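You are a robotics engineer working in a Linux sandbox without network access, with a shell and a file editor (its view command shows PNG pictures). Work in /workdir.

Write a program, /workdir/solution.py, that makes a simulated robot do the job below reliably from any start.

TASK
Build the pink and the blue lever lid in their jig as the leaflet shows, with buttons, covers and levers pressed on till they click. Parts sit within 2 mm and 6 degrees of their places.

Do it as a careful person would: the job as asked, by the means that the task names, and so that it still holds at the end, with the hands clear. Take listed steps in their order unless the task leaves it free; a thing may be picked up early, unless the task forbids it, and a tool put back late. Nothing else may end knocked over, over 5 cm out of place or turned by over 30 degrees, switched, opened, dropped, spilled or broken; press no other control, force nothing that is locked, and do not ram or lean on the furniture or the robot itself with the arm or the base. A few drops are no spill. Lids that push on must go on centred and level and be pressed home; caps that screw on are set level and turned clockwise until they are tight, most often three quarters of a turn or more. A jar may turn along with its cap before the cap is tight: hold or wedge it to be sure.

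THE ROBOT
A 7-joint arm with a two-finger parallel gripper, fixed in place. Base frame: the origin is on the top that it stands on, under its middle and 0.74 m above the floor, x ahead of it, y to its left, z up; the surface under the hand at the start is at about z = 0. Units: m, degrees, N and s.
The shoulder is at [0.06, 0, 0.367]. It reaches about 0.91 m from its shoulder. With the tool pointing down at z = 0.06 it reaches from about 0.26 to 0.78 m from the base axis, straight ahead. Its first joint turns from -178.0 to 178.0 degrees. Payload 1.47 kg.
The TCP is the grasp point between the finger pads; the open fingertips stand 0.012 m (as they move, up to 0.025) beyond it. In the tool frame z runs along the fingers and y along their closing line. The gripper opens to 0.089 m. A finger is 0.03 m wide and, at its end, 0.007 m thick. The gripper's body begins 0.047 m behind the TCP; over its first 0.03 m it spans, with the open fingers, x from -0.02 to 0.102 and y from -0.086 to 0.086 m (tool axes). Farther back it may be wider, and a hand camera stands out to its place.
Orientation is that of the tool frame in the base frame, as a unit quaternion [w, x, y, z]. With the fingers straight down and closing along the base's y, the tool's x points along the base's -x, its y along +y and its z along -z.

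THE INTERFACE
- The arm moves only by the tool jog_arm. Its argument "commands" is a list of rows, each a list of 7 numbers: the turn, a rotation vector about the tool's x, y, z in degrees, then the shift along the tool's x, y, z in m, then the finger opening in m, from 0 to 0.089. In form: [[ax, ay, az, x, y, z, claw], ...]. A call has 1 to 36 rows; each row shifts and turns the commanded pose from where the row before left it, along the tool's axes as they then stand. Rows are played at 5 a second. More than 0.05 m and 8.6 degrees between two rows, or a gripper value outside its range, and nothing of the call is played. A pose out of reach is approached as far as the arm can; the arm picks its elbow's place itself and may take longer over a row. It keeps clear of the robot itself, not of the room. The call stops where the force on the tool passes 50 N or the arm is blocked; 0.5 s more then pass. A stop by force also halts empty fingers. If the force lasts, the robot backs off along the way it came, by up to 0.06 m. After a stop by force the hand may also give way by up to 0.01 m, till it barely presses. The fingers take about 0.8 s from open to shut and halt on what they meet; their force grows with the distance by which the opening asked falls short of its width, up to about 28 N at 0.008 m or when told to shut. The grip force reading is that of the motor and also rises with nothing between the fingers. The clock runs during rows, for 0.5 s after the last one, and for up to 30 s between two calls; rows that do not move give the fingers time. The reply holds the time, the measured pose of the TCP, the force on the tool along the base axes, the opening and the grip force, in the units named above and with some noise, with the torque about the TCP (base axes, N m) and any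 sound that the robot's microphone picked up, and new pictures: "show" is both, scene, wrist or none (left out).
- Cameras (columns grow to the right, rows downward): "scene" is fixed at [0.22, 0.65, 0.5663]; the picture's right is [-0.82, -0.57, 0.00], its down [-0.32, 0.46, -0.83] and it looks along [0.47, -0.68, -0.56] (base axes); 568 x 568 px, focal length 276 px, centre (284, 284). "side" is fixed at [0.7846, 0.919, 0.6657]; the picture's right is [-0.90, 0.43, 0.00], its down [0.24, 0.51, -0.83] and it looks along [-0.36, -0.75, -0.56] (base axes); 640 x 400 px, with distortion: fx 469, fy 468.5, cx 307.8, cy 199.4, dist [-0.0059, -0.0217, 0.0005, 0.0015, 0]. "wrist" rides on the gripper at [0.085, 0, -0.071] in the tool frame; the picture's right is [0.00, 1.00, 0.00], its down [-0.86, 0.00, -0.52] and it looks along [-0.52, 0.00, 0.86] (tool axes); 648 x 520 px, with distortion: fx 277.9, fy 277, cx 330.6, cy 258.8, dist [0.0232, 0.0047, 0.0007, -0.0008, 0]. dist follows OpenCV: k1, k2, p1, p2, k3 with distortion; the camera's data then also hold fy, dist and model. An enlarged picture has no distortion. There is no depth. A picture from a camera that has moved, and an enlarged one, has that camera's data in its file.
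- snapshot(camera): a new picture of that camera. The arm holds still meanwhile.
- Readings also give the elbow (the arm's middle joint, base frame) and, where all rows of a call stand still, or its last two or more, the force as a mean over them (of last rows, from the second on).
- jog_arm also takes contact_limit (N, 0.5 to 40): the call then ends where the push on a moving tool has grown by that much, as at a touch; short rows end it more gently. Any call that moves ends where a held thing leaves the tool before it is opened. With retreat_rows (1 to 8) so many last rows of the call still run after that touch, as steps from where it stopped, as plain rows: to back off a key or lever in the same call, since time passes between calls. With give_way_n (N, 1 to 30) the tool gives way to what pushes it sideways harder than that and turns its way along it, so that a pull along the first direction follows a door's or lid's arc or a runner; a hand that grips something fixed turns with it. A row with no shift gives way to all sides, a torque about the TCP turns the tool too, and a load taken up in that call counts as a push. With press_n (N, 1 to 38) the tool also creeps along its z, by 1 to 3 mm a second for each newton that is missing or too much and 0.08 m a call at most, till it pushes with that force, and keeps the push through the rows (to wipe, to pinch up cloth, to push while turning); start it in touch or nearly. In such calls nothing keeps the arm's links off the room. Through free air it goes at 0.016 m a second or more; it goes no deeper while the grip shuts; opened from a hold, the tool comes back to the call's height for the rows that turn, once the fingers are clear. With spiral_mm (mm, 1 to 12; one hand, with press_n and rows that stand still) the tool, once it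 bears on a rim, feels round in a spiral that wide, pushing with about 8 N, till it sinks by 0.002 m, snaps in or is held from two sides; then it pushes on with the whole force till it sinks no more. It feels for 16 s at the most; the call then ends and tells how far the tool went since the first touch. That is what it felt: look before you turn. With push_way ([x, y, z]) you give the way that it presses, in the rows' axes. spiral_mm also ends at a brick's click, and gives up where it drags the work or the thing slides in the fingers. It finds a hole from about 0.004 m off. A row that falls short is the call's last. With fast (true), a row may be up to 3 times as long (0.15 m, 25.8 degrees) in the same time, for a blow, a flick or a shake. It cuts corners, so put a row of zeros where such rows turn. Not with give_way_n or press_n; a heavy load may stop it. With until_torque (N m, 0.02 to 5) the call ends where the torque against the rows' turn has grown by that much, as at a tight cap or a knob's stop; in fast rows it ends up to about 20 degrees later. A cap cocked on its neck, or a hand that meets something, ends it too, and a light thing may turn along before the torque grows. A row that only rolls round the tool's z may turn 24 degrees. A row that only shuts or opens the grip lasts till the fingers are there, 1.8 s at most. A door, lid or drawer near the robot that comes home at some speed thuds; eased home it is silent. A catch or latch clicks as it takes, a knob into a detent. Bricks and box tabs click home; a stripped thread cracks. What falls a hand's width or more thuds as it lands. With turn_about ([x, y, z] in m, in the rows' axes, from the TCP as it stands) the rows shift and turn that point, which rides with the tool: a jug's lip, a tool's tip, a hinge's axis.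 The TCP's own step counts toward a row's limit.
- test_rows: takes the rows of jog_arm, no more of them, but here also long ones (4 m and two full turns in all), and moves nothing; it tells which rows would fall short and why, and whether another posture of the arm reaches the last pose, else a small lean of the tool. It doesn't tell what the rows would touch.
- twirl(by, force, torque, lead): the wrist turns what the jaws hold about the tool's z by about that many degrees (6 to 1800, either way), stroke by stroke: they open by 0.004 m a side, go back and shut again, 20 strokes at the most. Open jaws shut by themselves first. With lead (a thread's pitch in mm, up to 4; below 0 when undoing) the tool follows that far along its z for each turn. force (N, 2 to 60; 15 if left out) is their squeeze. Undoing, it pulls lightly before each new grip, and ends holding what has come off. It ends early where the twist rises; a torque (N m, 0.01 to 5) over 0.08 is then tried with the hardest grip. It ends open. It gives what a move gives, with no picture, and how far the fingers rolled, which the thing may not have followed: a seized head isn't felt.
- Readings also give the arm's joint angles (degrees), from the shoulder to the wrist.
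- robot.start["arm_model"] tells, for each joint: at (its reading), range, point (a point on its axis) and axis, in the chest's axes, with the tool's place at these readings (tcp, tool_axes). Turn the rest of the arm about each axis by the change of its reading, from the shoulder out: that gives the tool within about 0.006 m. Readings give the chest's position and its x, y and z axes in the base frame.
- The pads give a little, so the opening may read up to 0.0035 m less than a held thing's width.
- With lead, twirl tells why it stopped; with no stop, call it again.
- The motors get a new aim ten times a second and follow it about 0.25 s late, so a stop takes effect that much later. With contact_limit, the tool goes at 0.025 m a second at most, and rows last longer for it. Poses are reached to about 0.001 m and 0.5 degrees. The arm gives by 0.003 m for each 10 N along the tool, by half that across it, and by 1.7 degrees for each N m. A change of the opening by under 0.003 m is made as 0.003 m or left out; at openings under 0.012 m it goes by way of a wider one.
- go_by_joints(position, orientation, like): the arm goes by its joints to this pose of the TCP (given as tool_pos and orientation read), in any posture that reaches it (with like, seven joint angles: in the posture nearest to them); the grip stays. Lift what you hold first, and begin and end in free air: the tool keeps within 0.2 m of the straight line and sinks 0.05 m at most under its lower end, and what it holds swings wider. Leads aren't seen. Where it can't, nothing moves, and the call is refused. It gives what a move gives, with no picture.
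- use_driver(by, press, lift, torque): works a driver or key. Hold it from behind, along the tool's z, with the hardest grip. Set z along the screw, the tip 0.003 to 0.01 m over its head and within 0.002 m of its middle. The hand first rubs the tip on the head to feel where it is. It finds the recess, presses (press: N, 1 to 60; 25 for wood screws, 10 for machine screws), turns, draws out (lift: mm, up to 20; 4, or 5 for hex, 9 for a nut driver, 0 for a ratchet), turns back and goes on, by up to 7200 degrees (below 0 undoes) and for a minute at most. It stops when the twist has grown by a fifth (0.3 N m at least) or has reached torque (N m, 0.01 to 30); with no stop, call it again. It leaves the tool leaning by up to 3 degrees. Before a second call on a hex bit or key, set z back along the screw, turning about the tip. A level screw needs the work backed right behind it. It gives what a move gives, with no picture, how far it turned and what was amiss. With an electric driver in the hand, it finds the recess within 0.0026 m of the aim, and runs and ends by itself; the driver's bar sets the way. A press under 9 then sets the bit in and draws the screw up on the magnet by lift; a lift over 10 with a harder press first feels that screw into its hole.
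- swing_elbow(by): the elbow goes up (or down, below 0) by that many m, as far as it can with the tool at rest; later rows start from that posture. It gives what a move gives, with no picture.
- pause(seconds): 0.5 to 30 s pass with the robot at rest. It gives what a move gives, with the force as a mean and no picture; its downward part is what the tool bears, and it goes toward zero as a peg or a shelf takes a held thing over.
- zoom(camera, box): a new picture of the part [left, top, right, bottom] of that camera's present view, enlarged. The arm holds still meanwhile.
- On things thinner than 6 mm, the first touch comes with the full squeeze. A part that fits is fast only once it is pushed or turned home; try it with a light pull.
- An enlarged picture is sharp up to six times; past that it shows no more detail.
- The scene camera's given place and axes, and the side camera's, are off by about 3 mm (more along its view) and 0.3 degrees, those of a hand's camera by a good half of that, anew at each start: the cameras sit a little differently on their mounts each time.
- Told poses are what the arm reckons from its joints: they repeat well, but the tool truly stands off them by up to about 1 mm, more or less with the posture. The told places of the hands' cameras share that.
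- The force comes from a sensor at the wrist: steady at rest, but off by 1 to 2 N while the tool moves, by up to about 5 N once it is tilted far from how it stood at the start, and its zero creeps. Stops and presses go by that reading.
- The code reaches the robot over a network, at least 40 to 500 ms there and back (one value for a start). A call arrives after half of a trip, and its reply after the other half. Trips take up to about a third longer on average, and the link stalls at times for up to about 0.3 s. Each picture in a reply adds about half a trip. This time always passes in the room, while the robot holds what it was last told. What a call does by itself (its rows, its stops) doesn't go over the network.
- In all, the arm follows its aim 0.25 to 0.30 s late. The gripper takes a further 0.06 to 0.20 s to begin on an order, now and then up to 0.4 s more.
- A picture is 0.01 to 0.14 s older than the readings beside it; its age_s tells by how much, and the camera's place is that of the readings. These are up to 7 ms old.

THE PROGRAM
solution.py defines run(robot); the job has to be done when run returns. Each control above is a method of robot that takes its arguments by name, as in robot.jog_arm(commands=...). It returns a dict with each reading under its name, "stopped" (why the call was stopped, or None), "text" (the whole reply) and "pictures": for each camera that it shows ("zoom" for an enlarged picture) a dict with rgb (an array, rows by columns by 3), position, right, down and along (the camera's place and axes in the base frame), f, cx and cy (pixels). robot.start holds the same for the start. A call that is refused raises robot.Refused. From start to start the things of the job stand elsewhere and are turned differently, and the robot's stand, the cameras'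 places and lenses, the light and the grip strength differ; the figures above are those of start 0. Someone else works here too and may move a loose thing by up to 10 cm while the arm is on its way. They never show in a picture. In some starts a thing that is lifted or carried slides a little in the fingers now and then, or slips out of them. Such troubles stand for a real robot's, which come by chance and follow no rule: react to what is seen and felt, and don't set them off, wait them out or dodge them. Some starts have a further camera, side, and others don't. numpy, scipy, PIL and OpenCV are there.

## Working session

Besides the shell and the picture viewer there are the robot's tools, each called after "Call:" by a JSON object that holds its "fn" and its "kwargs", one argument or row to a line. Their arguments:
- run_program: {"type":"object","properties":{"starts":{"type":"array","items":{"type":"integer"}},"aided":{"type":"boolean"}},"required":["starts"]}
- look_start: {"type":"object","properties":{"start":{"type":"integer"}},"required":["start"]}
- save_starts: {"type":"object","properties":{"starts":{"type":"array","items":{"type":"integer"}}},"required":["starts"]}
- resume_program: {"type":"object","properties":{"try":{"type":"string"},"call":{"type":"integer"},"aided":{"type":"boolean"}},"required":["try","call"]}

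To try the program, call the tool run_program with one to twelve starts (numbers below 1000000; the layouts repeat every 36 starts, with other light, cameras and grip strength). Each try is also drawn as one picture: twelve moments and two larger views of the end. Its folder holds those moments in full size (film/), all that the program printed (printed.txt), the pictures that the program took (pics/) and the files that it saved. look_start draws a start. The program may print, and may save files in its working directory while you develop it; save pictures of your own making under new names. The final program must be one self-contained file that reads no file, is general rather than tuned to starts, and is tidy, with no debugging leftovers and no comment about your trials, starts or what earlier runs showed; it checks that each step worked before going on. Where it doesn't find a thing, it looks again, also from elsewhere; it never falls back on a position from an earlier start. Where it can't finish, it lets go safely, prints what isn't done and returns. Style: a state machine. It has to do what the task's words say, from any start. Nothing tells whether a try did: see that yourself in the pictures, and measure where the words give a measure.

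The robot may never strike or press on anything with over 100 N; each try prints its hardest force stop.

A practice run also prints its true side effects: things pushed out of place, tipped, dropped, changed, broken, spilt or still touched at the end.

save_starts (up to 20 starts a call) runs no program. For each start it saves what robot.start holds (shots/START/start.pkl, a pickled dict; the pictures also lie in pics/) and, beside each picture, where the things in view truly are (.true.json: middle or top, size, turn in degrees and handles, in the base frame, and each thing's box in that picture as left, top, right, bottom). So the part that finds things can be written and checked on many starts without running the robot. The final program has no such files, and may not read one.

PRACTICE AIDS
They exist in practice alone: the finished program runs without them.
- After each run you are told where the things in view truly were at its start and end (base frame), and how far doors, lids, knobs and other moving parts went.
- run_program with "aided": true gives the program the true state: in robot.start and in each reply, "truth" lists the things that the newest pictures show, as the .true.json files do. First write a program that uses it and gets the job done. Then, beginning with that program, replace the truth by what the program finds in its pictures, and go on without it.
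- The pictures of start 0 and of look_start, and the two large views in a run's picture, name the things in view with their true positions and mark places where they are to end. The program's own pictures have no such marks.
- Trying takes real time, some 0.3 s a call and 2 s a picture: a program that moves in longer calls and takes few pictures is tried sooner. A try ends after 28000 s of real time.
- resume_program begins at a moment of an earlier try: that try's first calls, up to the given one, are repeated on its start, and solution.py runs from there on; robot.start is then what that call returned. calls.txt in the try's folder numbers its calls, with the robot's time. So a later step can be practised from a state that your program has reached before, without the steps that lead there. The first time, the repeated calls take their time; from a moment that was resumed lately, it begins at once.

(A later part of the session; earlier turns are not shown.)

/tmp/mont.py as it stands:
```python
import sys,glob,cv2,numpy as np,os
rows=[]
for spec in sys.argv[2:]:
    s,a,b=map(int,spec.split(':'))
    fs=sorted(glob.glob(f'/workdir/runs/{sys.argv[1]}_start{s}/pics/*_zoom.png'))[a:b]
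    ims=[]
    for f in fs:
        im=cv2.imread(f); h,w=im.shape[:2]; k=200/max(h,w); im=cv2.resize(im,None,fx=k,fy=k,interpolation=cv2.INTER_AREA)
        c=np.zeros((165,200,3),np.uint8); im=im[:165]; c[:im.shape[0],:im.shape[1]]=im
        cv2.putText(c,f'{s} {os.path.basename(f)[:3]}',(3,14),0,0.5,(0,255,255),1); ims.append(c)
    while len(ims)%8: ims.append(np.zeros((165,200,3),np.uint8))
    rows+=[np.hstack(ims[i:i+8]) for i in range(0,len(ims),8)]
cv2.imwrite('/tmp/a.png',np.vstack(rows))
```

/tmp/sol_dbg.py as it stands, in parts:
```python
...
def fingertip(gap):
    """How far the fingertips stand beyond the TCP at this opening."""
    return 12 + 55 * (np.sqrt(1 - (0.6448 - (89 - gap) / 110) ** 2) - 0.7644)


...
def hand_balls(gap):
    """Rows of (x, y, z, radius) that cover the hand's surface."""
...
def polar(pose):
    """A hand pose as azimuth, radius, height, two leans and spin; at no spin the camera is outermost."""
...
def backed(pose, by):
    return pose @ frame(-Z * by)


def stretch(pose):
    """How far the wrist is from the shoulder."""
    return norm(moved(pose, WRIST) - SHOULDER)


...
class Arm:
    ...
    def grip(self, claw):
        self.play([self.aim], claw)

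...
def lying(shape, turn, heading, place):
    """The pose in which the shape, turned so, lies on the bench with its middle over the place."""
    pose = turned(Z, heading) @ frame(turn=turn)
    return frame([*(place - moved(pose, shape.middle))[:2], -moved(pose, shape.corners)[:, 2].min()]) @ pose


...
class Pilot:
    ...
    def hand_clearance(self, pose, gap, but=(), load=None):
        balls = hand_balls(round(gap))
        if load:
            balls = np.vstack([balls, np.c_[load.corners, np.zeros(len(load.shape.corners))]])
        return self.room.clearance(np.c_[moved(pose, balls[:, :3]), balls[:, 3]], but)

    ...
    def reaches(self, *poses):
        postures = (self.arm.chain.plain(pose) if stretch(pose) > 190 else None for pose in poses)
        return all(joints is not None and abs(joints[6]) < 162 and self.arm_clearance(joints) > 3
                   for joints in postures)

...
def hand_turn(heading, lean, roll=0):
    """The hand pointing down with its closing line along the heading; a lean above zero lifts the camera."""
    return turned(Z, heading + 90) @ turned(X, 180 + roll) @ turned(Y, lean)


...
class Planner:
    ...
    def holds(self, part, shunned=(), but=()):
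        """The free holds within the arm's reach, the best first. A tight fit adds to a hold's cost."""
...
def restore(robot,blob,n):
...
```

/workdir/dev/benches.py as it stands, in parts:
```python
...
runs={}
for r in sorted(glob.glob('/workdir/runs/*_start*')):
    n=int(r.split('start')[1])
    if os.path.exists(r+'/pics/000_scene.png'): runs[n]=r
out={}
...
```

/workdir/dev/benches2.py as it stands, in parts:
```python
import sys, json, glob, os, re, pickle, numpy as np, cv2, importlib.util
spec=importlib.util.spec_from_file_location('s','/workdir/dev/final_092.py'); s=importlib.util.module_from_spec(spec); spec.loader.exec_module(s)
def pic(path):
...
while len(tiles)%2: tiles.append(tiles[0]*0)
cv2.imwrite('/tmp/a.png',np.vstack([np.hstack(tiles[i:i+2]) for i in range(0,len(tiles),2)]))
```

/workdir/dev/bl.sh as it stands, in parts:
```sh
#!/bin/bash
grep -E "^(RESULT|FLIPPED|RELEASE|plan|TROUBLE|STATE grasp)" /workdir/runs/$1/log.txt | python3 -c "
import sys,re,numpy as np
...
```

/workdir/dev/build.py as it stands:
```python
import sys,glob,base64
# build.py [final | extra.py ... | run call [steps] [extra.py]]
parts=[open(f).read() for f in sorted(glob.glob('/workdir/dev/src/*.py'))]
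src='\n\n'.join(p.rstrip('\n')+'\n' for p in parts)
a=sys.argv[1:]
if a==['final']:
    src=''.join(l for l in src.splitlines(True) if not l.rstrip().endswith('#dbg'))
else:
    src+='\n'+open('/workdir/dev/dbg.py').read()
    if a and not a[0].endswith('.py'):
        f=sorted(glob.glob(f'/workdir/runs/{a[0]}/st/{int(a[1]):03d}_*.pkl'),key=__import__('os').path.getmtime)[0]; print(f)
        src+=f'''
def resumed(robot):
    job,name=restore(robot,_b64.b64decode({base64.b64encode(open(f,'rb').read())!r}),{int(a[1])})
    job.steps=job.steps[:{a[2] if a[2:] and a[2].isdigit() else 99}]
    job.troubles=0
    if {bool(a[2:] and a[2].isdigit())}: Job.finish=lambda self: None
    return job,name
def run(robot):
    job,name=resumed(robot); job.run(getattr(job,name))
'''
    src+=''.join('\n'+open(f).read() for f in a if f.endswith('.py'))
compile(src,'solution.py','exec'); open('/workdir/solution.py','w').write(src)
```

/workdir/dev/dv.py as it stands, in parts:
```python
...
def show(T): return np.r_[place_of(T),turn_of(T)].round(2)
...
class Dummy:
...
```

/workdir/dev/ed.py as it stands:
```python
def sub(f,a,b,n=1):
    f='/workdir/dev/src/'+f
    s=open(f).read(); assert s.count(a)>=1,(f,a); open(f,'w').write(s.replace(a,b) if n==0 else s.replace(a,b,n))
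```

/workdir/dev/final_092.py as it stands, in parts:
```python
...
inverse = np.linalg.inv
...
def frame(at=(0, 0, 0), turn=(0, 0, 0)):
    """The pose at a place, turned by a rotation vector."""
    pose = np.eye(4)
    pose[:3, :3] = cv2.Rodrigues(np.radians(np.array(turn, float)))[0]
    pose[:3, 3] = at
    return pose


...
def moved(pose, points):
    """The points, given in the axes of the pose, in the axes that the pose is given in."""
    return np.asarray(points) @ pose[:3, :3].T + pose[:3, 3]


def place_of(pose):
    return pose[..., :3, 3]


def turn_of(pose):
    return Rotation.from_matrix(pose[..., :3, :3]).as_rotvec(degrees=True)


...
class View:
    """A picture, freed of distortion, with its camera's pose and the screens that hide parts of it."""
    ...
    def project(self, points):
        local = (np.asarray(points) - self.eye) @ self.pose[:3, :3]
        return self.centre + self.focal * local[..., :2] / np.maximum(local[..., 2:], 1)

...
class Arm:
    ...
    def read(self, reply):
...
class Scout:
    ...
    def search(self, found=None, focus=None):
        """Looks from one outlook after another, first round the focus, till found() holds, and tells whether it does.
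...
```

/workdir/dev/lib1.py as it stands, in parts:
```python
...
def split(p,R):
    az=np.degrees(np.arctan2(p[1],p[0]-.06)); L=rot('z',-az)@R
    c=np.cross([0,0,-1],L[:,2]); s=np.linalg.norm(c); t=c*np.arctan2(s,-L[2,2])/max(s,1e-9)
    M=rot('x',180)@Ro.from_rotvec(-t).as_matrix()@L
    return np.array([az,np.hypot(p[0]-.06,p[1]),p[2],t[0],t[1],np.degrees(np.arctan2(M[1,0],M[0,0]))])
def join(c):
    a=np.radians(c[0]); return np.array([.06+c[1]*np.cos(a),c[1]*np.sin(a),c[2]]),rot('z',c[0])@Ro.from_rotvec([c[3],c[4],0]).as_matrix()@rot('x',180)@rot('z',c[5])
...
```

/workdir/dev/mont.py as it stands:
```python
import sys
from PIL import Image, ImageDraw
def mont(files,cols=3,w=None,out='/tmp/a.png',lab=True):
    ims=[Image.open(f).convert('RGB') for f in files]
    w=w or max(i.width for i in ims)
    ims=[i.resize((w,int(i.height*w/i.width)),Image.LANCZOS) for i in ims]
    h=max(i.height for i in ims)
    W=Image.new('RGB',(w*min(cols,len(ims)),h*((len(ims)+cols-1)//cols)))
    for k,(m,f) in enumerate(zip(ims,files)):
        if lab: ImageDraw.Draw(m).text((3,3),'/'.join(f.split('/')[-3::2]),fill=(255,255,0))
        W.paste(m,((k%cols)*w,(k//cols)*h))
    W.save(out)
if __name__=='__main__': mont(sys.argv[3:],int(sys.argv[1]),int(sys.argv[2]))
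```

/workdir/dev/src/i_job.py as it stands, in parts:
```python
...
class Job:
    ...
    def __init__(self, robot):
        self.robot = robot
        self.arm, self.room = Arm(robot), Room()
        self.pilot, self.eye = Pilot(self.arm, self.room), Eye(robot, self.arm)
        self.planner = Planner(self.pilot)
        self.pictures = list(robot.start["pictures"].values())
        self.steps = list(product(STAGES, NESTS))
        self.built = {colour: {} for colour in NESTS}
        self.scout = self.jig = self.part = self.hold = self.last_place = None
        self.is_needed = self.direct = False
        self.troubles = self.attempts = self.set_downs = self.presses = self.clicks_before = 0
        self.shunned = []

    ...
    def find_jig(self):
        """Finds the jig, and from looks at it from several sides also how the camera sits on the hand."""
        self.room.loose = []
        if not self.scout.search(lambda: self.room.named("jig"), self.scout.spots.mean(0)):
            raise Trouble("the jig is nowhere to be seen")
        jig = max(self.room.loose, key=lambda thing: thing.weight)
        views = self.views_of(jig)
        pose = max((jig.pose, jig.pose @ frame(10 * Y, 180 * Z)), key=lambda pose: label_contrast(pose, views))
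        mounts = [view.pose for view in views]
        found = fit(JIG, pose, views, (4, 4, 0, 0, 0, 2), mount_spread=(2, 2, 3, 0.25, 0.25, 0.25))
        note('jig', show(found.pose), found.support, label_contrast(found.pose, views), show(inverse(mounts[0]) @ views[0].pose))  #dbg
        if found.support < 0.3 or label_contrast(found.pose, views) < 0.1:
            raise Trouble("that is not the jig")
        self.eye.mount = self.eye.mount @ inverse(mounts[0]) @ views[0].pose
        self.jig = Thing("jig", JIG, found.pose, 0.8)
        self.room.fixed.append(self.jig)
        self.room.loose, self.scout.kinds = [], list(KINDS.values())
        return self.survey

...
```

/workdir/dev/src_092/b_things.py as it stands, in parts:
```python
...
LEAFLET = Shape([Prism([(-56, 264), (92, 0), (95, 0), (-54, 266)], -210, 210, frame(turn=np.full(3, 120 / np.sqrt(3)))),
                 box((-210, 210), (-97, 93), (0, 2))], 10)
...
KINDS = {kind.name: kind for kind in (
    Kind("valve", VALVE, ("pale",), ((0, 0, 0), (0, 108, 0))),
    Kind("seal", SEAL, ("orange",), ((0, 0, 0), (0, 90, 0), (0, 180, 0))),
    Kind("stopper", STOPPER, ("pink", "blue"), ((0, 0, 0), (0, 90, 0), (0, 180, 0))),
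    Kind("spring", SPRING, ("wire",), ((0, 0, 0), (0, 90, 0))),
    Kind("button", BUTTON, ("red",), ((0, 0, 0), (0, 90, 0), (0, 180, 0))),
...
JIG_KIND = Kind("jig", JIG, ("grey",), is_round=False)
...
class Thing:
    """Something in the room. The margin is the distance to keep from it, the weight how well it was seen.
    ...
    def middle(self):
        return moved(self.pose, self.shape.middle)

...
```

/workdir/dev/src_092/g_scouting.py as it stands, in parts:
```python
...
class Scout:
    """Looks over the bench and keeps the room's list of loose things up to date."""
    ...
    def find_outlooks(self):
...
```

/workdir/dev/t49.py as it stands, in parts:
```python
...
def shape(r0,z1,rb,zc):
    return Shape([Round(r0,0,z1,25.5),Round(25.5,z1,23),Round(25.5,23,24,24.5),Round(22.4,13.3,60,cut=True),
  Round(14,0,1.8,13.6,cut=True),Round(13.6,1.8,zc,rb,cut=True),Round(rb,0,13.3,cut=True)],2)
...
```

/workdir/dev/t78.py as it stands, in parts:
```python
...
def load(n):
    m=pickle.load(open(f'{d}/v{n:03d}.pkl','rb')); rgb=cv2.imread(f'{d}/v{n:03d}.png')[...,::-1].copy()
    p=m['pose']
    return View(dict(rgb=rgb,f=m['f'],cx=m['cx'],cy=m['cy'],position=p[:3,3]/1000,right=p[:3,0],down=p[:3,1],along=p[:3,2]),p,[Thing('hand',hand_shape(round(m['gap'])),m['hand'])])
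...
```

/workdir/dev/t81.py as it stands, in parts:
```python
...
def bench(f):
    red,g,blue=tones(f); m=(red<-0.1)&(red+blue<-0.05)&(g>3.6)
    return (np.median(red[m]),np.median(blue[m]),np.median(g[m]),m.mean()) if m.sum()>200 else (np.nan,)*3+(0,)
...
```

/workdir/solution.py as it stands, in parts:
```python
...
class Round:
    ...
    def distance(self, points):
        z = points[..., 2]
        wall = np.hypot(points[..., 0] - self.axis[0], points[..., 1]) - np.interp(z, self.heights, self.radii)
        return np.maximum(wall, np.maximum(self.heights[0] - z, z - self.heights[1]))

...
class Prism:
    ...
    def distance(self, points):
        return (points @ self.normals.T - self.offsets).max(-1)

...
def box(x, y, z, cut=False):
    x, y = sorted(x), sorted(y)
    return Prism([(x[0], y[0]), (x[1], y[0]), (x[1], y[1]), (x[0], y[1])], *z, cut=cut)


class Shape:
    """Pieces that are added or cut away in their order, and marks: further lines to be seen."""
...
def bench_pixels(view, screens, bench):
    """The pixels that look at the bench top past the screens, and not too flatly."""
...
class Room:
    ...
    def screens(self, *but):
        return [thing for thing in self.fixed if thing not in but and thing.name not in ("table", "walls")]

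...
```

```bash
cd /workdir; grep -H "^ *jig \|^[0-9. ]*jig " runs/09[01]*/log.txt | head -3; cat > dev/benches3.py <<'EOF'
import sys, json, glob, os, re, pickle, numpy as np, cv2, importlib.util
spec=importlib.util.spec_from_file_location('s','/workdir/dev/final_092.py'); s=importlib.util.module_from_spec(spec); spec.loader.exec_module(s)
def pic(path):
    d=json.load(open(path+'.json')); d['rgb']=cv2.imread(path+'.png')[...,::-1].copy(); return d
res={}
for r in sorted(glob.glob('/workdir/runs/*_start*')):
    n=int(r.split('start')[1])
    if not (os.path.exists(r+'/log.txt') and os.path.exists(r+'/pics/000_scene.png')): continue
    t=open(r+'/log.txt').read(30000)
    m=re.search(r'(?m)^.{0,12}\bjig \[([^\]]*)\]',t); l=re.search(r'(?m)^.{0,12}leaflet \[([^\]]*)\]',t)
    if m and l:
        j=np.array(m.group(1).replace(',',' ').split(),float); L=np.array(l.group(1).replace(',',' ').split(),float)
        if len(j)==6 and len(L)==6: res.setdefault(n%36,[]).append((n,r,j,L))
for lay in sorted(res):
    o=[]
    for n,r,j,L in res[lay][-4:]:
        J=s.frame(j[:3],j[3:]); Lp=s.frame(L[:3],L[3:])
        d=s.inverse(J)@Lp
        o.append('%d: %4.0f %4.0f %4.1f'%(n,*s.place_of(d)[:2],s.turn_of(d)[2]))
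    print(lay,' | '.join(o))
pickle.dump(res,open('/tmp/jigs.pkl','wb'))
EOF
python3 dev/benches3.py
```

```text
runs/091_start100/log.txt:jig [371.6  67.    0.    0.    0.   44.9] 0.5180776465275918 0.46409482 [-0.2 -0.1 -1.9  0.1 -0.1 -0. ]
runs/091_start109/log.txt:jig [264.9 361.1   0.    0.    0.   90. ] 0.583963223560841 0.48226446 [ 1.1 -1.2 -0.7  0.2  0.  -0. ]
runs/091_start175/log.txt:jig [406.1 172.9   0.    0.    0.   45.2] 0.5396459970219443 0.49110842 [ 1.3  1.9  0.9 -0.1  0.  -0. ]
0 108:    2 -311  0.1 | 0:    1 -312 -0.2 | 144:   -2 -309  0.4 | 180:   -1 -316 -0.2
1 1:   37 -316 -0.3 | 145:   36 -313  0.1 | 109:   41 -307  0.0 | 181:   35 -312  0.0
2 110:   -9 -315 -0.1 | 2:   -2 -320 -0.2 | 146:   -2 -316 -0.0 | 182:   -0 -310  0.1
3 111:   69 -313 -1.4 | 3:   70 -311 -0.7 | 147:   68 -313 -1.2 | 183:   69 -312 -0.9
4 112:    1 -310  0.3 | 4:   -1 -310  0.0 | 148:   -7 -320 -0.2 | 184:   -1 -314 -0.3
5 77:    1 -308 -0.3 | 113:    2 -315 -0.2 | 5:   -0 -312 -0.0 | 149:    7 -307 -0.1
6 78:   44 -288 -0.6 | 114:   43 -285  0.1 | 6:   52 -292 -0.0 | 150:   38 -286 -0.0
7 79:   -9 -319 -1.1 | 115:    1 -314 -0.3 | 7:    3 -304 -0.6 | 151:   -1 -319  0.2
8 80:  -26 -309  0.4 | 116:  -33 -309 -0.2 | 8:  -25 -306  0.1 | 152:  -25 -308  0.1
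9 45:  -42 -313 -0.6 | 81:  -34 -312 -0.3 | 117:  -32 -311 -0.6 | 9:  -41 -312 -0.2
10 46:    3 -316  0.9 | 82:    5 -315  0.9 | 118:    4 -319  1.1 | 10:    2 -318  0.6
11 83:   -2 -310  0.0 | 83:   -1 -309  0.1 | 119:   -5 -316  0.0 | 11:   -5 -313 -0.2
12 48:  -90 -306 -1.6 | 84:  -96 -306 -1.7 | 120:  -91 -305 -1.5 | 12:  -90 -310 -1.4
13 49:   28 -304  1.9 | 85:   28 -297  1.9 | 121:   26 -296  1.5 | 13:   32 -300  1.9
14 86:   -2 -310  0.5 | 122:   -6 -311  0.8 | 14:   -1 -311  0.6 | 86:   -3 -310  0.4
15 51:    0 -313 -0.1 | 87:   -9 -305 -0.3 | 123:    1 -311 -0.0 | 15:   -5 -317  0.1
16 52:   -8 -311 -0.1 | 88:   -0 -310  0.1 | 124:   -4 -313 -0.1 | 16:   -4 -311 -0.3
17 53:   -1 -313 -0.1 | 89:   -2 -320  0.2 | 125:   -2 -312 -0.2 | 17:    1 -314  0.2
18 54:  -11 -300  1.4 | 90:  -13 -299  1.3 | 126:  -13 -304  1.0
19 55:    0 -317 -0.3 | 91:    3 -314 -0.1 | 127:   -6 -315  0.1
20 56:    7 -301  1.4 | 92:    6 -306  1.9 | 128:    6 -300  1.8
21 57:    1 -311  0.2 | 93:    1 -313 -0.1 | 129:    1 -308 -0.2
22 58:    1 -313 -0.1 | 94:   -3 -318 -0.1 | 130:   -3 -316  0.1
23 59:   14 -304 -1.1 | 95:   16 -305 -1.1 | 95:   16 -305 -1.2 | 131:   17 -309 -1.1
24 60:   -1 -314 -0.0 | 96:    0 -317 -0.6 | 132:   -1 -312 -0.1
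25 61:   17 -318 -0.2 | 97:   13 -319 -0.1 | 133:   10 -317 -0.5
26 62:   -5 -315 -0.0 | 62:   -5 -315 -0.0 | 98:   -6 -314 -0.1 | 134:   -2 -307 -0.2
27 63:    4 -313  0.2 | 63:    3 -313  0.1 | 99:    2 -308 -0.9 | 135:   -1 -313  0.1
28 64:   23 -306 -0.6 | 100:   22 -303 -0.5 | 136:   21 -302 -0.3 | 100:   22 -303 -0.5
29 65:   -0 -313 -0.2 | 65:    0 -313 -0.1 | 101:    2 -315  0.0 | 137:    2 -312 -0.1
30 66:    1 -315 -0.5 | 102:    3 -313 -0.0 | 138:   -1 -312 -0.1 | 174:   -3 -314 -0.3
31 67:    1 -309  0.0 | 103:   -1 -312 -0.0 | 139:   -2 -315 -0.1 | 175:    2 -320 -0.4
32 32:    6 -309  2.0 | 68:   17 -305  2.2 | 104:    3 -310  1.7 | 140:    7 -314  1.9
33 69:    0 -314  0.0 | 105:   -1 -316 -0.3 | 141:    1 -310  0.4 | 177:   -5 -323  0.3
34 70:   -0 -310 -0.0 | 106:   -0 -315 -0.3 | 142:    5 -317 -0.2 | 178:   -3 -314 -0.6
35 71:   -1 -312 -0.2 | 107:    1 -317  0.1 | 143:   -1 -311 -0.2 | 179:    1 -317 -0.2
```

```bash
cd /workdir; cat > dev/benches4.py <<'EOF'
import sys, json, glob, os, re, pickle, numpy as np, cv2, importlib.util
spec=importlib.util.spec_from_file_location('s','/workdir/dev/final_092.py'); s=importlib.util.module_from_spec(spec); spec.loader.exec_module(s)
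def pic(path):
    d=json.load(open(path+'.json')); d['rgb']=cv2.imread(path+'.png')[...,::-1].copy(); return d
res=pickle.load(open('/tmp/jigs.pkl','rb'))
xs=np.arange(800,-800,-3.); ys=np.arange(-520,480,3.)
G=np.stack([*np.meshgrid(xs,ys),np.zeros((len(ys),len(xs)))],-1)
tiles=[]
for lay in (0,1,3,6,8,9,12,13,23,25,28,32):
    n,r,j,_=res[lay][-1]
    L=s.frame(j[:3],j[3:])
    v=s.View(pic(r+f'/pics/000_scene'))
    px=v.project(s.moved(L,G.reshape(-1,3))).reshape(*G.shape[:2],2).astype(np.float32)
    im=cv2.remap(v.rgb[...,::-1],px,None,cv2.INTER_LINEAR)
    im=np.uint8(255*(im/255.)**0.7)
    def P(x,y): return (int((800-x)/3),int((y+520)/3))
    cv2.rectangle(im,P(650,-425),P(-650,375),(0,255,255),1)
    cv2.putText(im,f'{lay}',(4,14),0,0.5,(0,0,255),1)
    tiles.append(im)
cv2.imwrite('/tmp/a.png',np.vstack([np.hstack(tiles[i:i+3]) for i in range(0,len(tiles),3)]))
EOF
python3 dev/benches4.py
```

```text
(no output)
```

View /tmp/a.png

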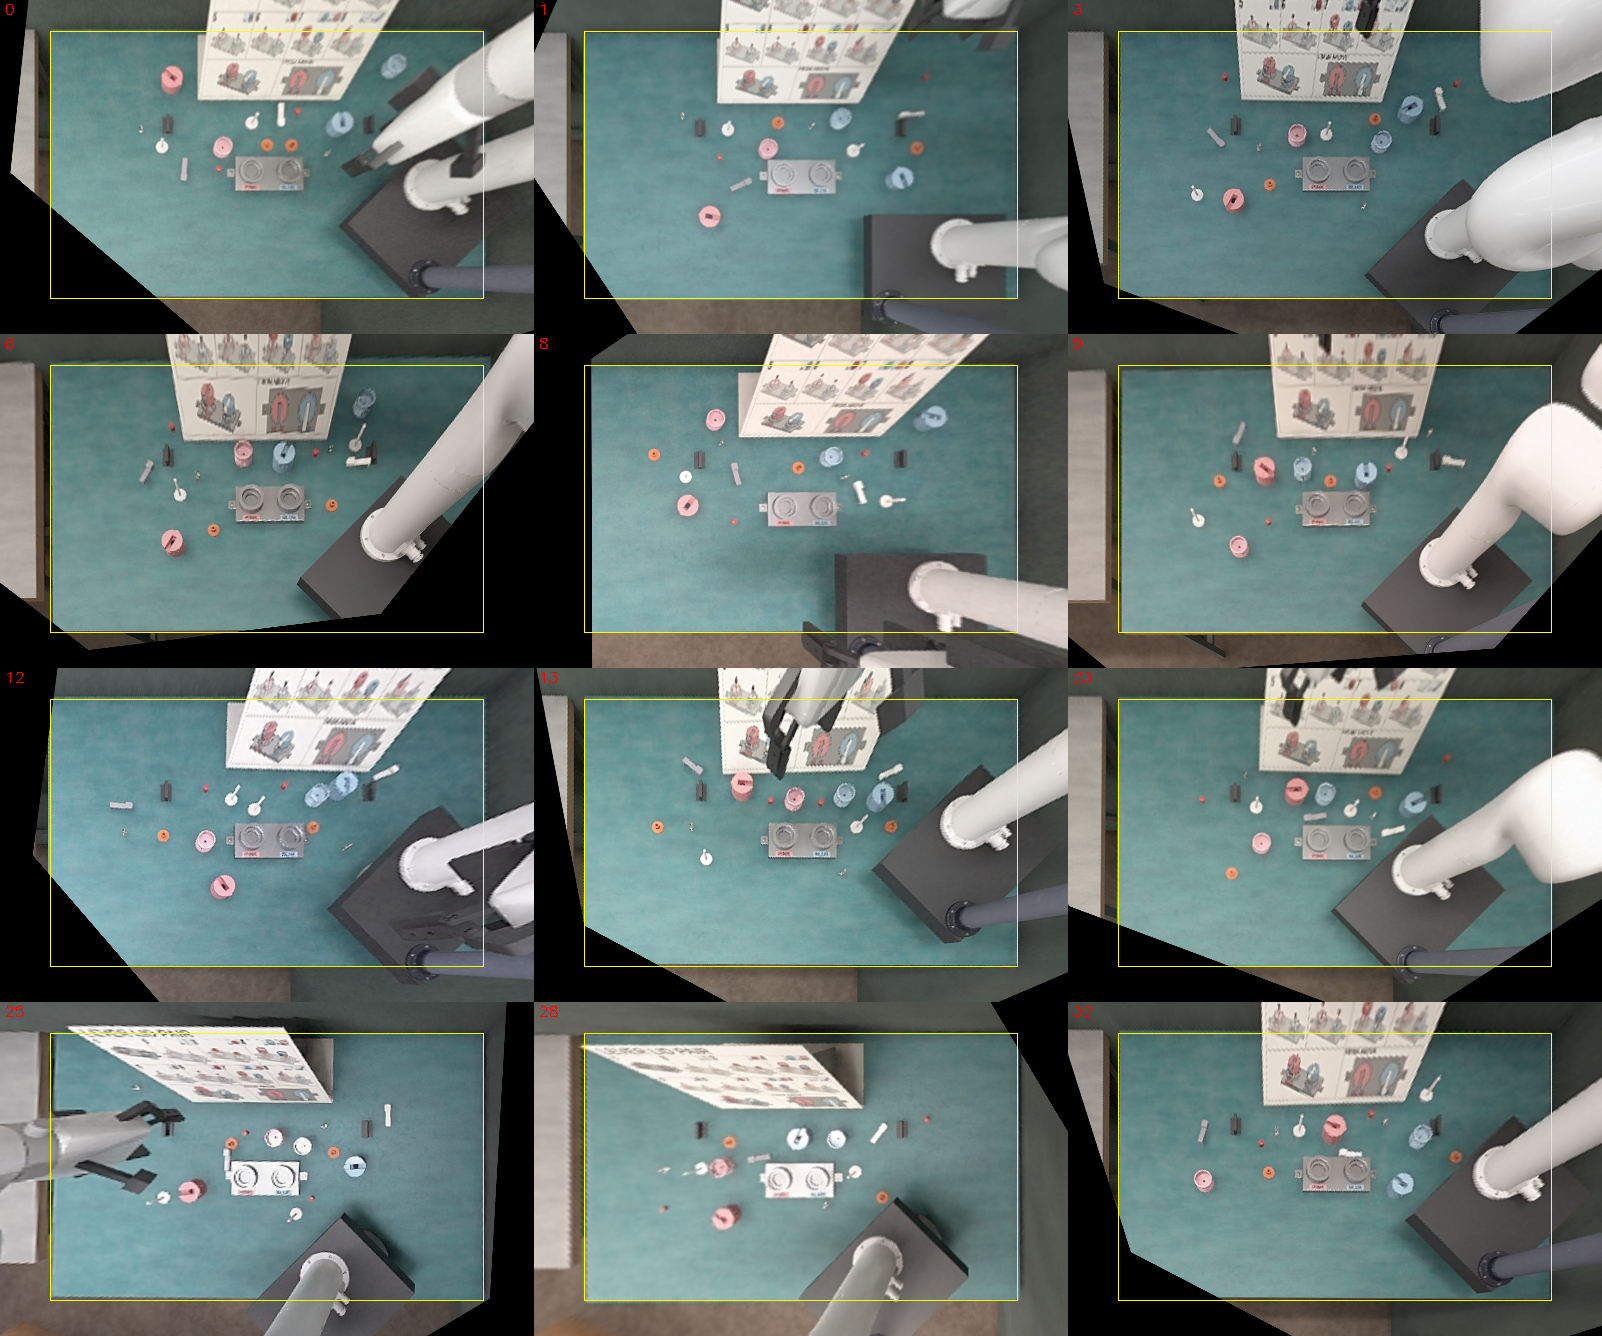

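```bash
cd /workdir/dev; cat dv.py; grep -n "leaflet" src/*.py | grep -v "^src/e_finding" | cut -c1-170; sed -n 30,37p src/b_things.py | cut -c1-130; grep -n "def snap" -A22 debug*.py dbg*.py build.py 2>/dev/null | head -60; ls
```

```text
import json,glob,sys,pickle,time,os
_src=''.join(open(f).read() for f in sorted(glob.glob('/workdir/dev/src/*.py')))
exec(compile(_src,'/tmp/all.py','exec')); open('/tmp/all.py','w').write(_src)
np.set_printoptions(precision=2,suppress=True,linewidth=200)
def picture(f):
    j=json.load(open(f.replace('.png','.json'))); j['rgb']=cv2.imread(f)[...,::-1].copy()
    return j
def load(f,mount=SAME):
    v=View(picture(f)); v.told=v.pose; v.pose=v.pose@mount; return v
def overlay(view,items,sc=1.0,text=None,col=(0,255,0)):
    im=cv2.resize(view.rgb[...,::-1],None,fx=sc,fy=sc,interpolation=cv2.INTER_AREA if sc<1 else cv2.INTER_CUBIC).copy()
    items=[t if isinstance(t,Thing) else Thing('',*t) for t in items]
    for k,t in enumerate(items):
        P,n=sight_lines(view,t.shape,t.pose,[it for j,it in enumerate(items) if j!=k])
        for u in view.project(P): cv2.circle(im,tuple(int(a) for a in ((u+.5)*sc-.5)*16),9,col,-1,cv2.LINE_AA,4)
    if text: cv2.putText(im,str(text),(3,14),0,.5,(0,255,255),1,cv2.LINE_AA)
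    return im
def sheet(ims,cols=3,out='/tmp/a.png'):
    h=max(i.shape[0] for i in ims); w=max(i.shape[1] for i in ims); cols=min(cols,len(ims))
    S=np.zeros((h*((len(ims)+cols-1)//cols),w*cols,3),np.uint8)
    for k,i in enumerate(ims): S[k//cols*h:k//cols*h+i.shape[0],k%cols*w:k%cols*w+i.shape[1]]=i
    cv2.imwrite(out,S)
def show(T): return np.r_[place_of(T),turn_of(T)].round(2)
CAM=np.eye(4); CAM[:3,:3]=Rotation.from_matrix(np.array([[0,1,0],[-0.8563,0,-0.5165],[-0.5165,0,0.8563]]).T).as_matrix(); CAM[:3,3]=(85,0,-71)
def hand_of(v): return v.told@inverse(CAM)
def trace(*a): pass
def start(i): return pickle.load(open(f'/workdir/shots/{i}/start.pkl','rb'))
class Dummy:
    class Refused(Exception): pass
    def __init__(s,i): s.start=start(i)
def saved(f):
    d=pickle.load(open(f.replace('.png','.pkl'),'rb')); d['rgb']=cv2.imread(f)[...,::-1].copy()
    v=View(d,d['pose'],[Thing('hand',hand_shape(round(d['gap'])),d['hand'])]); v.hand=d['hand']; v.gap=d['gap']; v.name=f; return v
_d=open('/workdir/dev/dbg.py').read(); _keep=(show,trace)
exec(_d[:_d.index('def run(')]); show,trace=_keep
def note(*a): print(*a)
def state(run,call,name='*'):
    f=sorted(glob.glob(f'/workdir/runs/{run}/st/{call:03d}_{name}.pkl'),key=os.path.getmtime)[0]
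    return restore(Dummy(0),open(f,'rb').read(),call)[0]
src/a_geometry.py:4:The program finds leaflet, jig and parts by fitting their shapes to pictures,
src/a_geometry.py:5:and works through the leaflet's steps with the state machine in class Job.
src/g_scouting.py:11:    def __init__(self, pilot, eye, leaflet):
src/g_scouting.py:12:        self.pilot, self.room, self.eye, self.leaflet = pilot, pilot.room, eye, leaflet
src/g_scouting.py:14:        grid = moved(leaflet.pose, np.array(list(product(range(-570, 571, 30), range(-70, 651, 30), [0]))))
src/g_scouting.py:15:        free = (LEAFLET.distance(moved(inverse(leaflet.pose), grid)) > 12) & (STAND.distance(grid + 85 * Z) > 0)
src/g_scouting.py:17:        self.safe_spots = self.spots[MID_BENCH.distance(moved(inverse(leaflet.pose), self.spots)) < 0]
src/g_scouting.py:67:            behind = moved(inverse(self.leaflet.pose), view.on_level(view.project(points), 0))
src/g_scouting.py:79:        leaflet, spread = self.leaflet, (7, 5, 0, 0, 0, 0.8)
src/g_scouting.py:80:        found = fit(LEAFLET, leaflet.pose, [view.stencil], spread, self.room.screens(leaflet), axes=leaflet.pose)
src/g_scouting.py:82:            leaflet.pose, leaflet.margin = found.pose, 2.5
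src/g_scouting.py:84:        clear = bench_pixels(view, screens, leaflet.pose)
src/g_scouting.py:141:                part.pose = fit_spring(part, views, self.room.screens(), self.leaflet.pose)
src/i_job.py:131:        """Finds the leaflet, which stands at the back of the bench."""
src/i_job.py:132:        found = find_leaflet([View(picture) for picture in self.pictures])
src/i_job.py:133:        note('leaflet', show(found.pose), found.support)  #dbg
src/i_job.py:135:            raise Trouble("the leaflet is nowhere to be seen")
src/i_job.py:136:        leaflet = Thing("leaflet", LEAFLET, found.pose, 8)
src/i_job.py:137:        self.room.fixed += [leaflet, Thing("walls", WALLS, found.pose, 10)]
src/i_job.py:138:        self.scout = Scout(self.pilot, self.eye, leaflet)
                      (-31.5, -7.6), (-28.4, -8.9)], 0.7, 8.5)])
SPRING = Shape([Round(5.8, 0, 15.7), Round(4.7, 0, 15.7, cut=True)], 0.8)
TURNS = np.linspace(0, 6, 150)
COIL = 5.1 * compass(360 * TURNS) + np.outer(np.interp(TURNS, (0, 1, 5, 6), (0.4, 1.65, 14.55, 15.8)), Z)
REST = Shape([box((-24.7, 24.7), (-15.5, 15.5), (0, 4)), box((-24.7, 24.7), (-4.7, 4.7), (4, 17.5))], 2)
LEAFLET = Shape([Prism([(-56, 264), (92, 0), (95, 0), (-54, 266)], -210, 210, frame(turn=np.full(3, 120 / np.sqrt(3)))),
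                 box((-210, 210), (-97, 93), (0, 2))], 10)
WALLS = Shape([box((-900, 900), (-300, -105), (0, 1200)), box((-900, -650), (-105, 1200), (0, 1200)),
dbg.py:31:def snap(job,state):
dbg.py-32-    _os.makedirs('st',exist_ok=True)
dbg.py-33-    b=_io.BytesIO(); _P(b).dump((job,state.__name__,_N[0]))
dbg.py-34-    open('st/%03d_%s.pkl'%(job.robot.n,state.__name__),'wb').write(_zl.compress(b.getvalue()))
dbg.py-35-def restore(robot,blob,n):
dbg.py-36-    robot=Counted(robot,n)
dbg.py-37-    class U(_pk.Unpickler):
dbg.py-38-        def persistent_load(s,p):
dbg.py-39-            return {'robot':lambda:robot,'g':lambda:globals()[p[1]],'kind':lambda:KINDS[p[1]],'none':lambda:None,
dbg.py-40-                    'stage':lambda:[t for t in STAGES if t.part==p[1]][0],'grip':lambda:GRIPS[p[1]][p[2]]}[p[0]]()
dbg.py-41-    job,name,_N[0]=U(_io.BytesIO(_zl.decompress(blob))).load()
dbg.py-42-    job.__dict__.setdefault('presses',0)
dbg.py-43-    if job.scout: job.scout.outlooks=list(job.scout.find_outlooks()); job.scout.safe_spots=job.scout.spots[MID_BENCH.distance(moved(inverse(job.scout.leaflet.pose),job.scout.spots))<0]
dbg.py-44-    return job,name
dbg.py-45-def run(robot):
dbg.py-46-    job=Job(Counted(robot)); job.run(job.find_bench)
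against.py
benches.py
benches2.py
benches3.py
benches4.py
bl.sh
build.py
buttons.pkl
cast.pkl
dbg.py
dv.py
e1.py
e2.py
e3.py
e4.py
e5.py
e6.py
ed.py
falses.py
final_085.py
final_092.py
heldre.py
heldstat.py
jd.py
jigs.pkl
leaf.py
leaf2.py
leaflets.pkl
lg.sh
lib0.py
lib1.py
lv.py
meas.py
mk_spring.py
mont.py
p1.py
p2.py
p3.py
p4.py
p5.py
par.py
plan.py
reg.py
slips.py
slips2.py
smoke.py
spring_data.pkl
spring_rows.pkl
src
src_026
src_030
src_034
src_036
src_040
src_052
src_058
src_060
src_073
src_077
src_083
src_092
stat.py
survey_main.py
t1.py
t10.py
t11.py
t12.py
t13.py
t14.py
t15.py
t16.py
t17.py
t18.py
t19.py
t2.py
t20.py
t21.py
t3.py
t30.py
t31.py
t32.py
t33.pkl
t33.py
t34.py
t35.pkl
t35.py
t36.py
t37.py
t38.py
t39.py
t4.py
t40.py
t41.py
t42.py
t43.py
t44.pkl
t44.py
t45.py
t46.py
t47.pkl
t47.py
t48.py
t49.py
t5.py
t50.py
t51.py
t52.py
t53.py
t54.py
t55.py
t56.py
t57.py
t58.py
t59.py
t6.py
t60.py
t61.pkl
t61.py
t62.py
t63.py
t64.py
t65.py
t66.py
t67.py
t68.py
t7.py
t78.py
t8.py
t80.py
t81.py
t82.py
t9.py
tipb.py
tm.py
toss.py
truth.py
tt.py
tune.py
vv.py
ways.py
x1.py
x2.py
x_btn.py
x_drag.py
x_drop.py
x_edge.py
x_flip.py
x_jigdata.py
x_jigdrop.py
x_press.py
x_seal.py
x_toss.py
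x_touch.py
```

```bash
cd /workdir/dev; python3 - <<'EOF'
from ed import sub
sub('b_things.py','''WALLS = Shape([box((-900, 900), (-300, -105), (0, 1200)), box((-900, -650), (-105, 1200), (0, 1200)),
               box((650, 900), (-105, 1200), (0, 1200))])
BENCH = box((-620, 620), (-85, 660), (-10, 10))
MID_BENCH = box((-540, 540), (-20, 560), (-10, 10))
''','''# The bench and what bounds it, in the axes of the jig, which is bolted to its middle.
WALLS = Shape([box((-900, 900), (-620, -425), (0, 1200)), box((-900, -650), (-425, 900), (0, 1200)),
               box((650, 900), (-425, 900), (0, 1200))])
BENCH = box((-625, 625), (-403, 352), (-10, 10))
MID_BENCH = box((-540, 540), (-330, 250), (-10, 10))
''')
sub('g_scouting.py','''    def __init__(self, pilot, eye, leaflet):
        self.pilot, self.room, self.eye, self.leaflet = pilot, pilot.room, eye, leaflet
        self.kinds = [JIG_KIND]
        grid = moved(leaflet.pose, np.array(list(product(range(-570, 571, 30), range(-70, 651, 30), [0]))))
''','''    def __init__(self, pilot, eye, leaflet, bench, kinds):
        self.pilot, self.room, self.eye = pilot, pilot.room, eye
        self.leaflet, self.bench, self.kinds = leaflet, bench, kinds
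        grid = moved(bench, np.array(list(product(range(-570, 571, 30), range(-382, 339, 30), [0]))))
''')
sub('g_scouting.py','MID_BENCH.distance(moved(inverse(leaflet.pose), self.spots))','MID_BENCH.distance(moved(inverse(bench), self.spots))')
sub('g_scouting.py','behind = moved(inverse(self.leaflet.pose),','behind = moved(inverse(self.bench),')
sub('g_scouting.py','clear = bench_pixels(view, screens, leaflet.pose)','clear = bench_pixels(view, screens, self.bench)')
sub('g_scouting.py','self.room.screens(), self.leaflet.pose)','self.room.screens(), self.bench)')
sub('i_job.py','''        leaflet = Thing("leaflet", LEAFLET, found.pose, 8)
        self.room.fixed += [leaflet, Thing("walls", WALLS, found.pose, 10)]
        self.scout = Scout(self.pilot, self.eye, leaflet)
''','''        leaflet = Thing("leaflet", LEAFLET, found.pose, 8)
        self.walls = Thing("walls", WALLS, found.pose @ frame(310 * Y), 18)
        self.room.fixed += [leaflet, self.walls]
        self.scout = Scout(self.pilot, self.eye, leaflet, self.walls.pose, [JIG_KIND])
''')
sub('i_job.py','''"""Finds the leaflet, which stands at the back of the bench."""''','''"""Finds the leaflet. It stands at the back of the bench, and so tells roughly where bench and walls are."""''')
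sub('i_job.py','''        self.room.loose, self.scout.kinds = [], list(KINDS.values())
''','''        self.room.loose, self.walls.pose, self.walls.margin = [], found.pose, 10
        self.scout = Scout(self.pilot, self.eye, self.scout.leaflet, found.pose, list(KINDS.values()))
''')
sub('i_job.py','self.scout = self.jig = self.part','self.scout = self.walls = self.jig = self.part')
sub('i_job.py','''"""Finds the jig, and from looks at it from several sides also how the camera sits on the hand."""''','''"""Finds the jig, and by it the walls; from looks at it from several sides also how the camera sits."""''')
s=open('dbg.py').read()
old=s[s.index("    if job.scout: job.scout.outlooks"):s.index("    return job,name")]
new='''    if job.scout and job.jig:
        job.walls=[t for t in job.room.fixed if t.name=='walls'][0]; job.walls.shape=WALLS; job.walls.pose=job.jig.pose
        job.scout=Scout(job.pilot,job.eye,job.scout.leaflet,job.jig.pose,job.scout.kinds)
    elif job.scout: job.scout.outlooks=list(job.scout.find_outlooks())
'''
open('dbg.py','w').write(s.replace(old,new))
EOF
sed -n 1,35p dbg.py | cut -c1-260; python3 build.py; python3 smoke.py | wc -l; cp final_092.py ../solution.py; grep -l "" /workdir/runs/*_start{6,42,78,114,150}/log.txt 2>/dev/null
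```

```text
import pickle as _pk, time as _tm
_N=[0]; _T0=_tm.time(); np.set_printoptions(precision=1,suppress=True,linewidth=220)
def show(T): return np.r_[place_of(T),turn_of(T)].round(1)
def note(*a):
    with open('log.txt','a') as f: print(*a,file=f)
def trace(arm,r):
    note('   t%.1f'%r.get('time',0),polar(arm.pose).round(1),'J',arm.joints.round(0),'F',arm.force.round(1),'g%.1f'%arm.gap,r.get('heard',''),r['stopped'] or '', 'REACH' if 'reach' in r['text'] else '')
def keep(view,arm):
    _N[0]+=1; note('   view',_N[0])
    cv2.imwrite('v%03d.png'%_N[0],view.rgb[...,::-1])
    _pk.dump(dict(f=view.focal,cx=view.centre[0]+.5,cy=view.centre[1]+.5,pose=view.pose,hand=arm.pose,gap=arm.gap),open('v%03d.pkl'%_N[0],'wb'))
import io as _io, base64 as _b64, zlib as _zl, os as _os
class Counted:
    def __init__(s,robot,n=0): s.robot,s.n,s.start,s.Refused=robot,n,robot.start,robot.Refused
    def __getattr__(s,name):
        def call(**k):
            s.n+=1; return getattr(s.robot,name)(**k)
        return call
class _P(_pk.Pickler):
    def persistent_id(s,o):
        if isinstance(o,Counted): return ('robot',)
        if isinstance(o,tuple) and o and o[0] is Trouble: return ('none',)
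        if isinstance(o,(Shape,Kind)) or isinstance(o,type) and o.__name__ in globals() and o.__module__==Job.__module__:
            for k,v in globals().items():
                if v is o: return ('g',k)
            if isinstance(o,Kind): return ('kind',o.name)
        if isinstance(o,Stage): return ('stage',o.part)
        if isinstance(o,Grip): return ('grip',*[(k,i) for k in GRIPS for i,g in enumerate(GRIPS[k]) if g is o][0])
        if isinstance(o,list) and o and isinstance(o[0],Outlook): return ('none',)
        if isinstance(o,np.ndarray) and o.size>1e5: return ('none',)
def snap(job,state):
    _os.makedirs('st',exist_ok=True)
    b=_io.BytesIO(); _P(b).dump((job,state.__name__,_N[0]))
    open('st/%03d_%s.pkl'%(job.robot.n,state.__name__),'wb').write(_zl.compress(b.getvalue()))
def restore(robot,blob,n):
40
/workdir/runs/023_start6/log.txt
/workdir/runs/074_start6/log.txt
/workdir/runs/036_start42/log.txt
/workdir/runs/058_start78/log.txt
/workdir/runs/064_start114/log.txt
/workdir/runs/083_start150/log.txt
```

```bash
cd /workdir/dev; ls /workdir/runs/083_start150/st | sed -n '60,64p'; cat > t90.py <<'EOF'
from dv import *
f=sorted(glob.glob('/workdir/runs/083_start150/st/*_choose.pkl'))[8]
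j=restore(Dummy(0),open(f,'rb').read(),0)[0]
print(show(j.scout.leaflet.pose), j.scout.leaflet.margin, show(j.jig.pose))
j.room.loose=[t for t in j.room.loose if t.name=='rest']
k=KINDS['button']
for margin in (2.5,8):
  j.scout.leaflet.margin=margin
  for lie in k.lies:
    for h in (range(0,180,20) if lie[1]==90 else [0]):
        t=time.time()
        part=Thing('button',k.shape,lying(k.shape,lie,h,np.array([788,50,0.])))
        hold=next(j.planner.holds(part),None)
        print(margin,lie,h,hold and (polar(hold.pose).round(),hold.grip.width,round(hold.cost)),'%.1f s'%(time.time()-t))
EOF
python3 t90.py; grep -n "def hand_balls" -B32 -A16 src/b_things.py; cat /workdir/runs/092_start186/calls.txt | tail -3; ls /workdir/runs/092_start186/pics | tail -8
```

```text
204_line_up.pkl
206_insert.pkl
208_release.pkl
210_verify.pkl
212_approach.pkl
[ 601.6 -104.9    0.     0.     0.    44.6] 2.5 [371.4  66.8   0.    0.    0.   44.9]
2.5 (0, 0, 0) 0 None 2.0 s
2.5 (0, 90, 0) 0 None 1.2 s
2.5 (0, 90, 0) 20 None 1.2 s
2.5 (0, 90, 0) 40 None 0.9 s
2.5 (0, 90, 0) 60 None 0.9 s
2.5 (0, 90, 0) 80 None 1.1 s
2.5 (0, 90, 0) 100 None 1.1 s
2.5 (0, 90, 0) 120 None 1.1 s
2.5 (0, 90, 0) 140 None 0.9 s
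2.5 (0, 90, 0) 160 None 1.1 s
2.5 (0, 180, 0) 0 None 2.0 s
8 (0, 0, 0) 0 None 1.9 s
8 (0, 90, 0) 0 None 1.1 s
8 (0, 90, 0) 20 None 1.2 s
8 (0, 90, 0) 40 None 0.9 s
8 (0, 90, 0) 60 None 0.9 s
8 (0, 90, 0) 80 None 1.1 s
8 (0, 90, 0) 100 None 1.1 s
8 (0, 90, 0) 120 None 1.1 s
8 (0, 90, 0) 140 None 0.9 s
8 (0, 90, 0) 160 None 1.1 s
8 (0, 180, 0) 0 None 2.0 s
101-        return cv2.pointPolygonTest(footprint, (float(point[0]), float(point[1])), True) > -3
102-
103-    def overlaps(self, other):
104-        """Whether two sightings cannot both be true; a part may well lie on a rest."""
105-        alike = (self.name == "rest") == (other.name == "rest")
106-        return alike and (self.stands_over(other.middle) or other.stands_over(self.middle))
107-
108-
109-def fingertip(gap):
110-    """How far the fingertips stand beyond the TCP at this opening."""
111-    return 12 + 55 * (np.sqrt(1 - (0.6448 - (89 - gap) / 110) ** 2) - 0.7644)
112-
113-
114-def hand_boxes(gap):
115-    """The hand as ranges of x, y and z in the tool's axes: first the two blades, then the rest."""
116-    half, tip = gap / 2, fingertip(gap)
117-    fingers = [((-x, x), sorted((side * (half + inner), side * (half + outer))), (tip - back, tip - front))
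118-               for x, inner, outer, front, back in ((15, 0, 7, 0, 42), (9, 7, 12.5, 14, 42), (15, 3, 17, 42, 56),
119-                                                    (17, 3, 32, 55, 72))
120-               for side in (1, -1)]
121-    reach = 50 + 0.41 * gap
122-    return fingers + [((-21, 21), (-reach, reach), (-80, -47)), ((-38, 38), (-55, 55), (-150, -80)),
123-                      ((62, 104), (-22, 22), (-102, -52)), ((38, 80), (-15, 15), (-150, -95)),
124-                      ((-78, -38), (-28, 28), (-155, -85))]
125-
126-
127-@lru_cache(None)
128-def hand_shape(gap):
129-    return Shape([box(*ranges) for ranges in hand_boxes(gap)[:9]], 5)
130-
131-
132-@lru_cache(None)
133:def hand_balls(gap):
134-    """Rows of (x, y, z, radius) that cover the hand's surface."""
135-    rows = []
136-    for number, ranges in enumerate(hand_boxes(gap)):
137-        step, radius = (5, 0) if number < 4 else (9, 1.5) if number < 8 else (18, 4)
138-        grid = np.array(list(product(*(np.linspace(a, b, int(np.ceil((b - a) / step)) + 1) for a, b in ranges))))
139-        skin = grid[box(*ranges).distance(grid) > -0.01]
140-        rows.append(np.c_[skin, np.full(len(skin), radius)])
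141-    return np.vstack(rows)
402 746.9 s zoom
403 749.6 s jog_arm
404 752.9 s jog_arm
440_zoom.json
440_zoom.png
444_zoom.json
444_zoom.png
448_zoom.json
448_zoom.png
451_zoom.json
451_zoom.png
```

```bash
cd /workdir/dev; cat > t91.py <<'EOF'
from dv import *
f=sorted(glob.glob('/workdir/runs/083_start150/st/*_choose.pkl'))[8]
j=restore(Dummy(0),open(f,'rb').read(),0)[0]
j.room.loose=[t for t in j.room.loose if t.name=='rest']
P=np.array([788,50,7.])
print(moved(inverse(j.scout.leaflet.pose),P), moved(inverse(j.jig.pose),P))
res=[]
for h,lean,roll,inset in product(range(0,360,10),range(-40,58,7),range(-30,31,6),(4,15,26)):
    T=frame(P)@hand_turn(h,lean,roll)@frame((-(inset-15),0,-(fingertip(14)-3)))
    if stretch(T)>735: continue
    c=min(j.pilot.hand_clearance(backed(T,b),21,[j.room.table]) for b in (0,30,60))
    low=(moved(T,hand_balls(21)[:,:3])[:,2]-hand_balls(21)[:,3]).min()
    if c>0 and j.pilot.reaches(T,backed(T,60)): res.append((abs(roll),h,lean,roll,inset,round(c,1),round(low,1),round(stretch(T))))
print(len(res))
for r in sorted(res)[:60]: print(r)
EOF
time python3 t91.py
```

```text
[241.5 -20.9   7. ] [ 283.2 -306.     7. ]
0
real	0m20.436s
user	0m20.468s
sys	0m0.054s
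```

```bash
cd /workdir; python3 /tmp/mont.py 092 186:-16:-1 >/dev/null; echo ok
```

```text
ok
```

View /tmp/a.png

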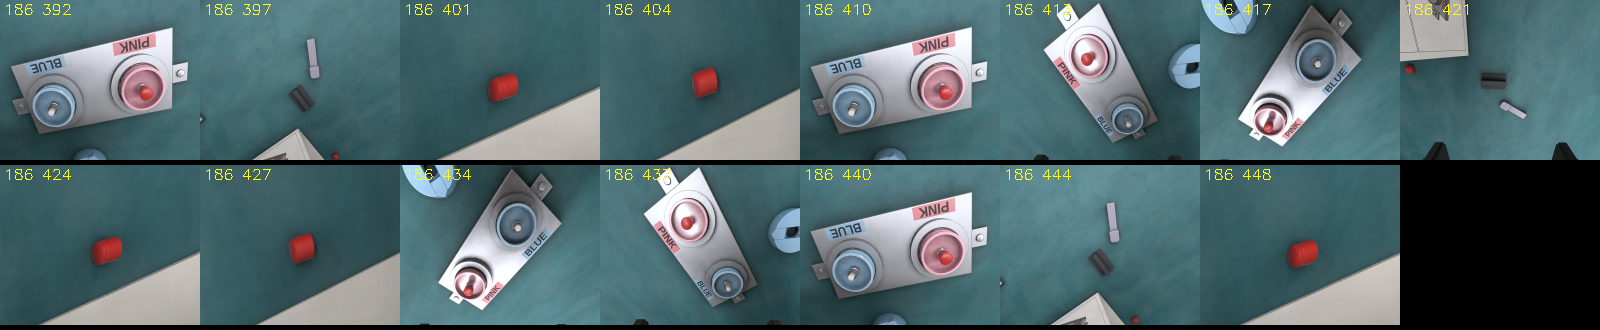

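```bash
cd /workdir/dev; cat /workdir/runs/092_start187/printed.txt; python3 build.py; awk 'length>120 && !/#dbg/' src/*.py
```

```text
lever of the pink lid: it did not click
Both lids are built.
```

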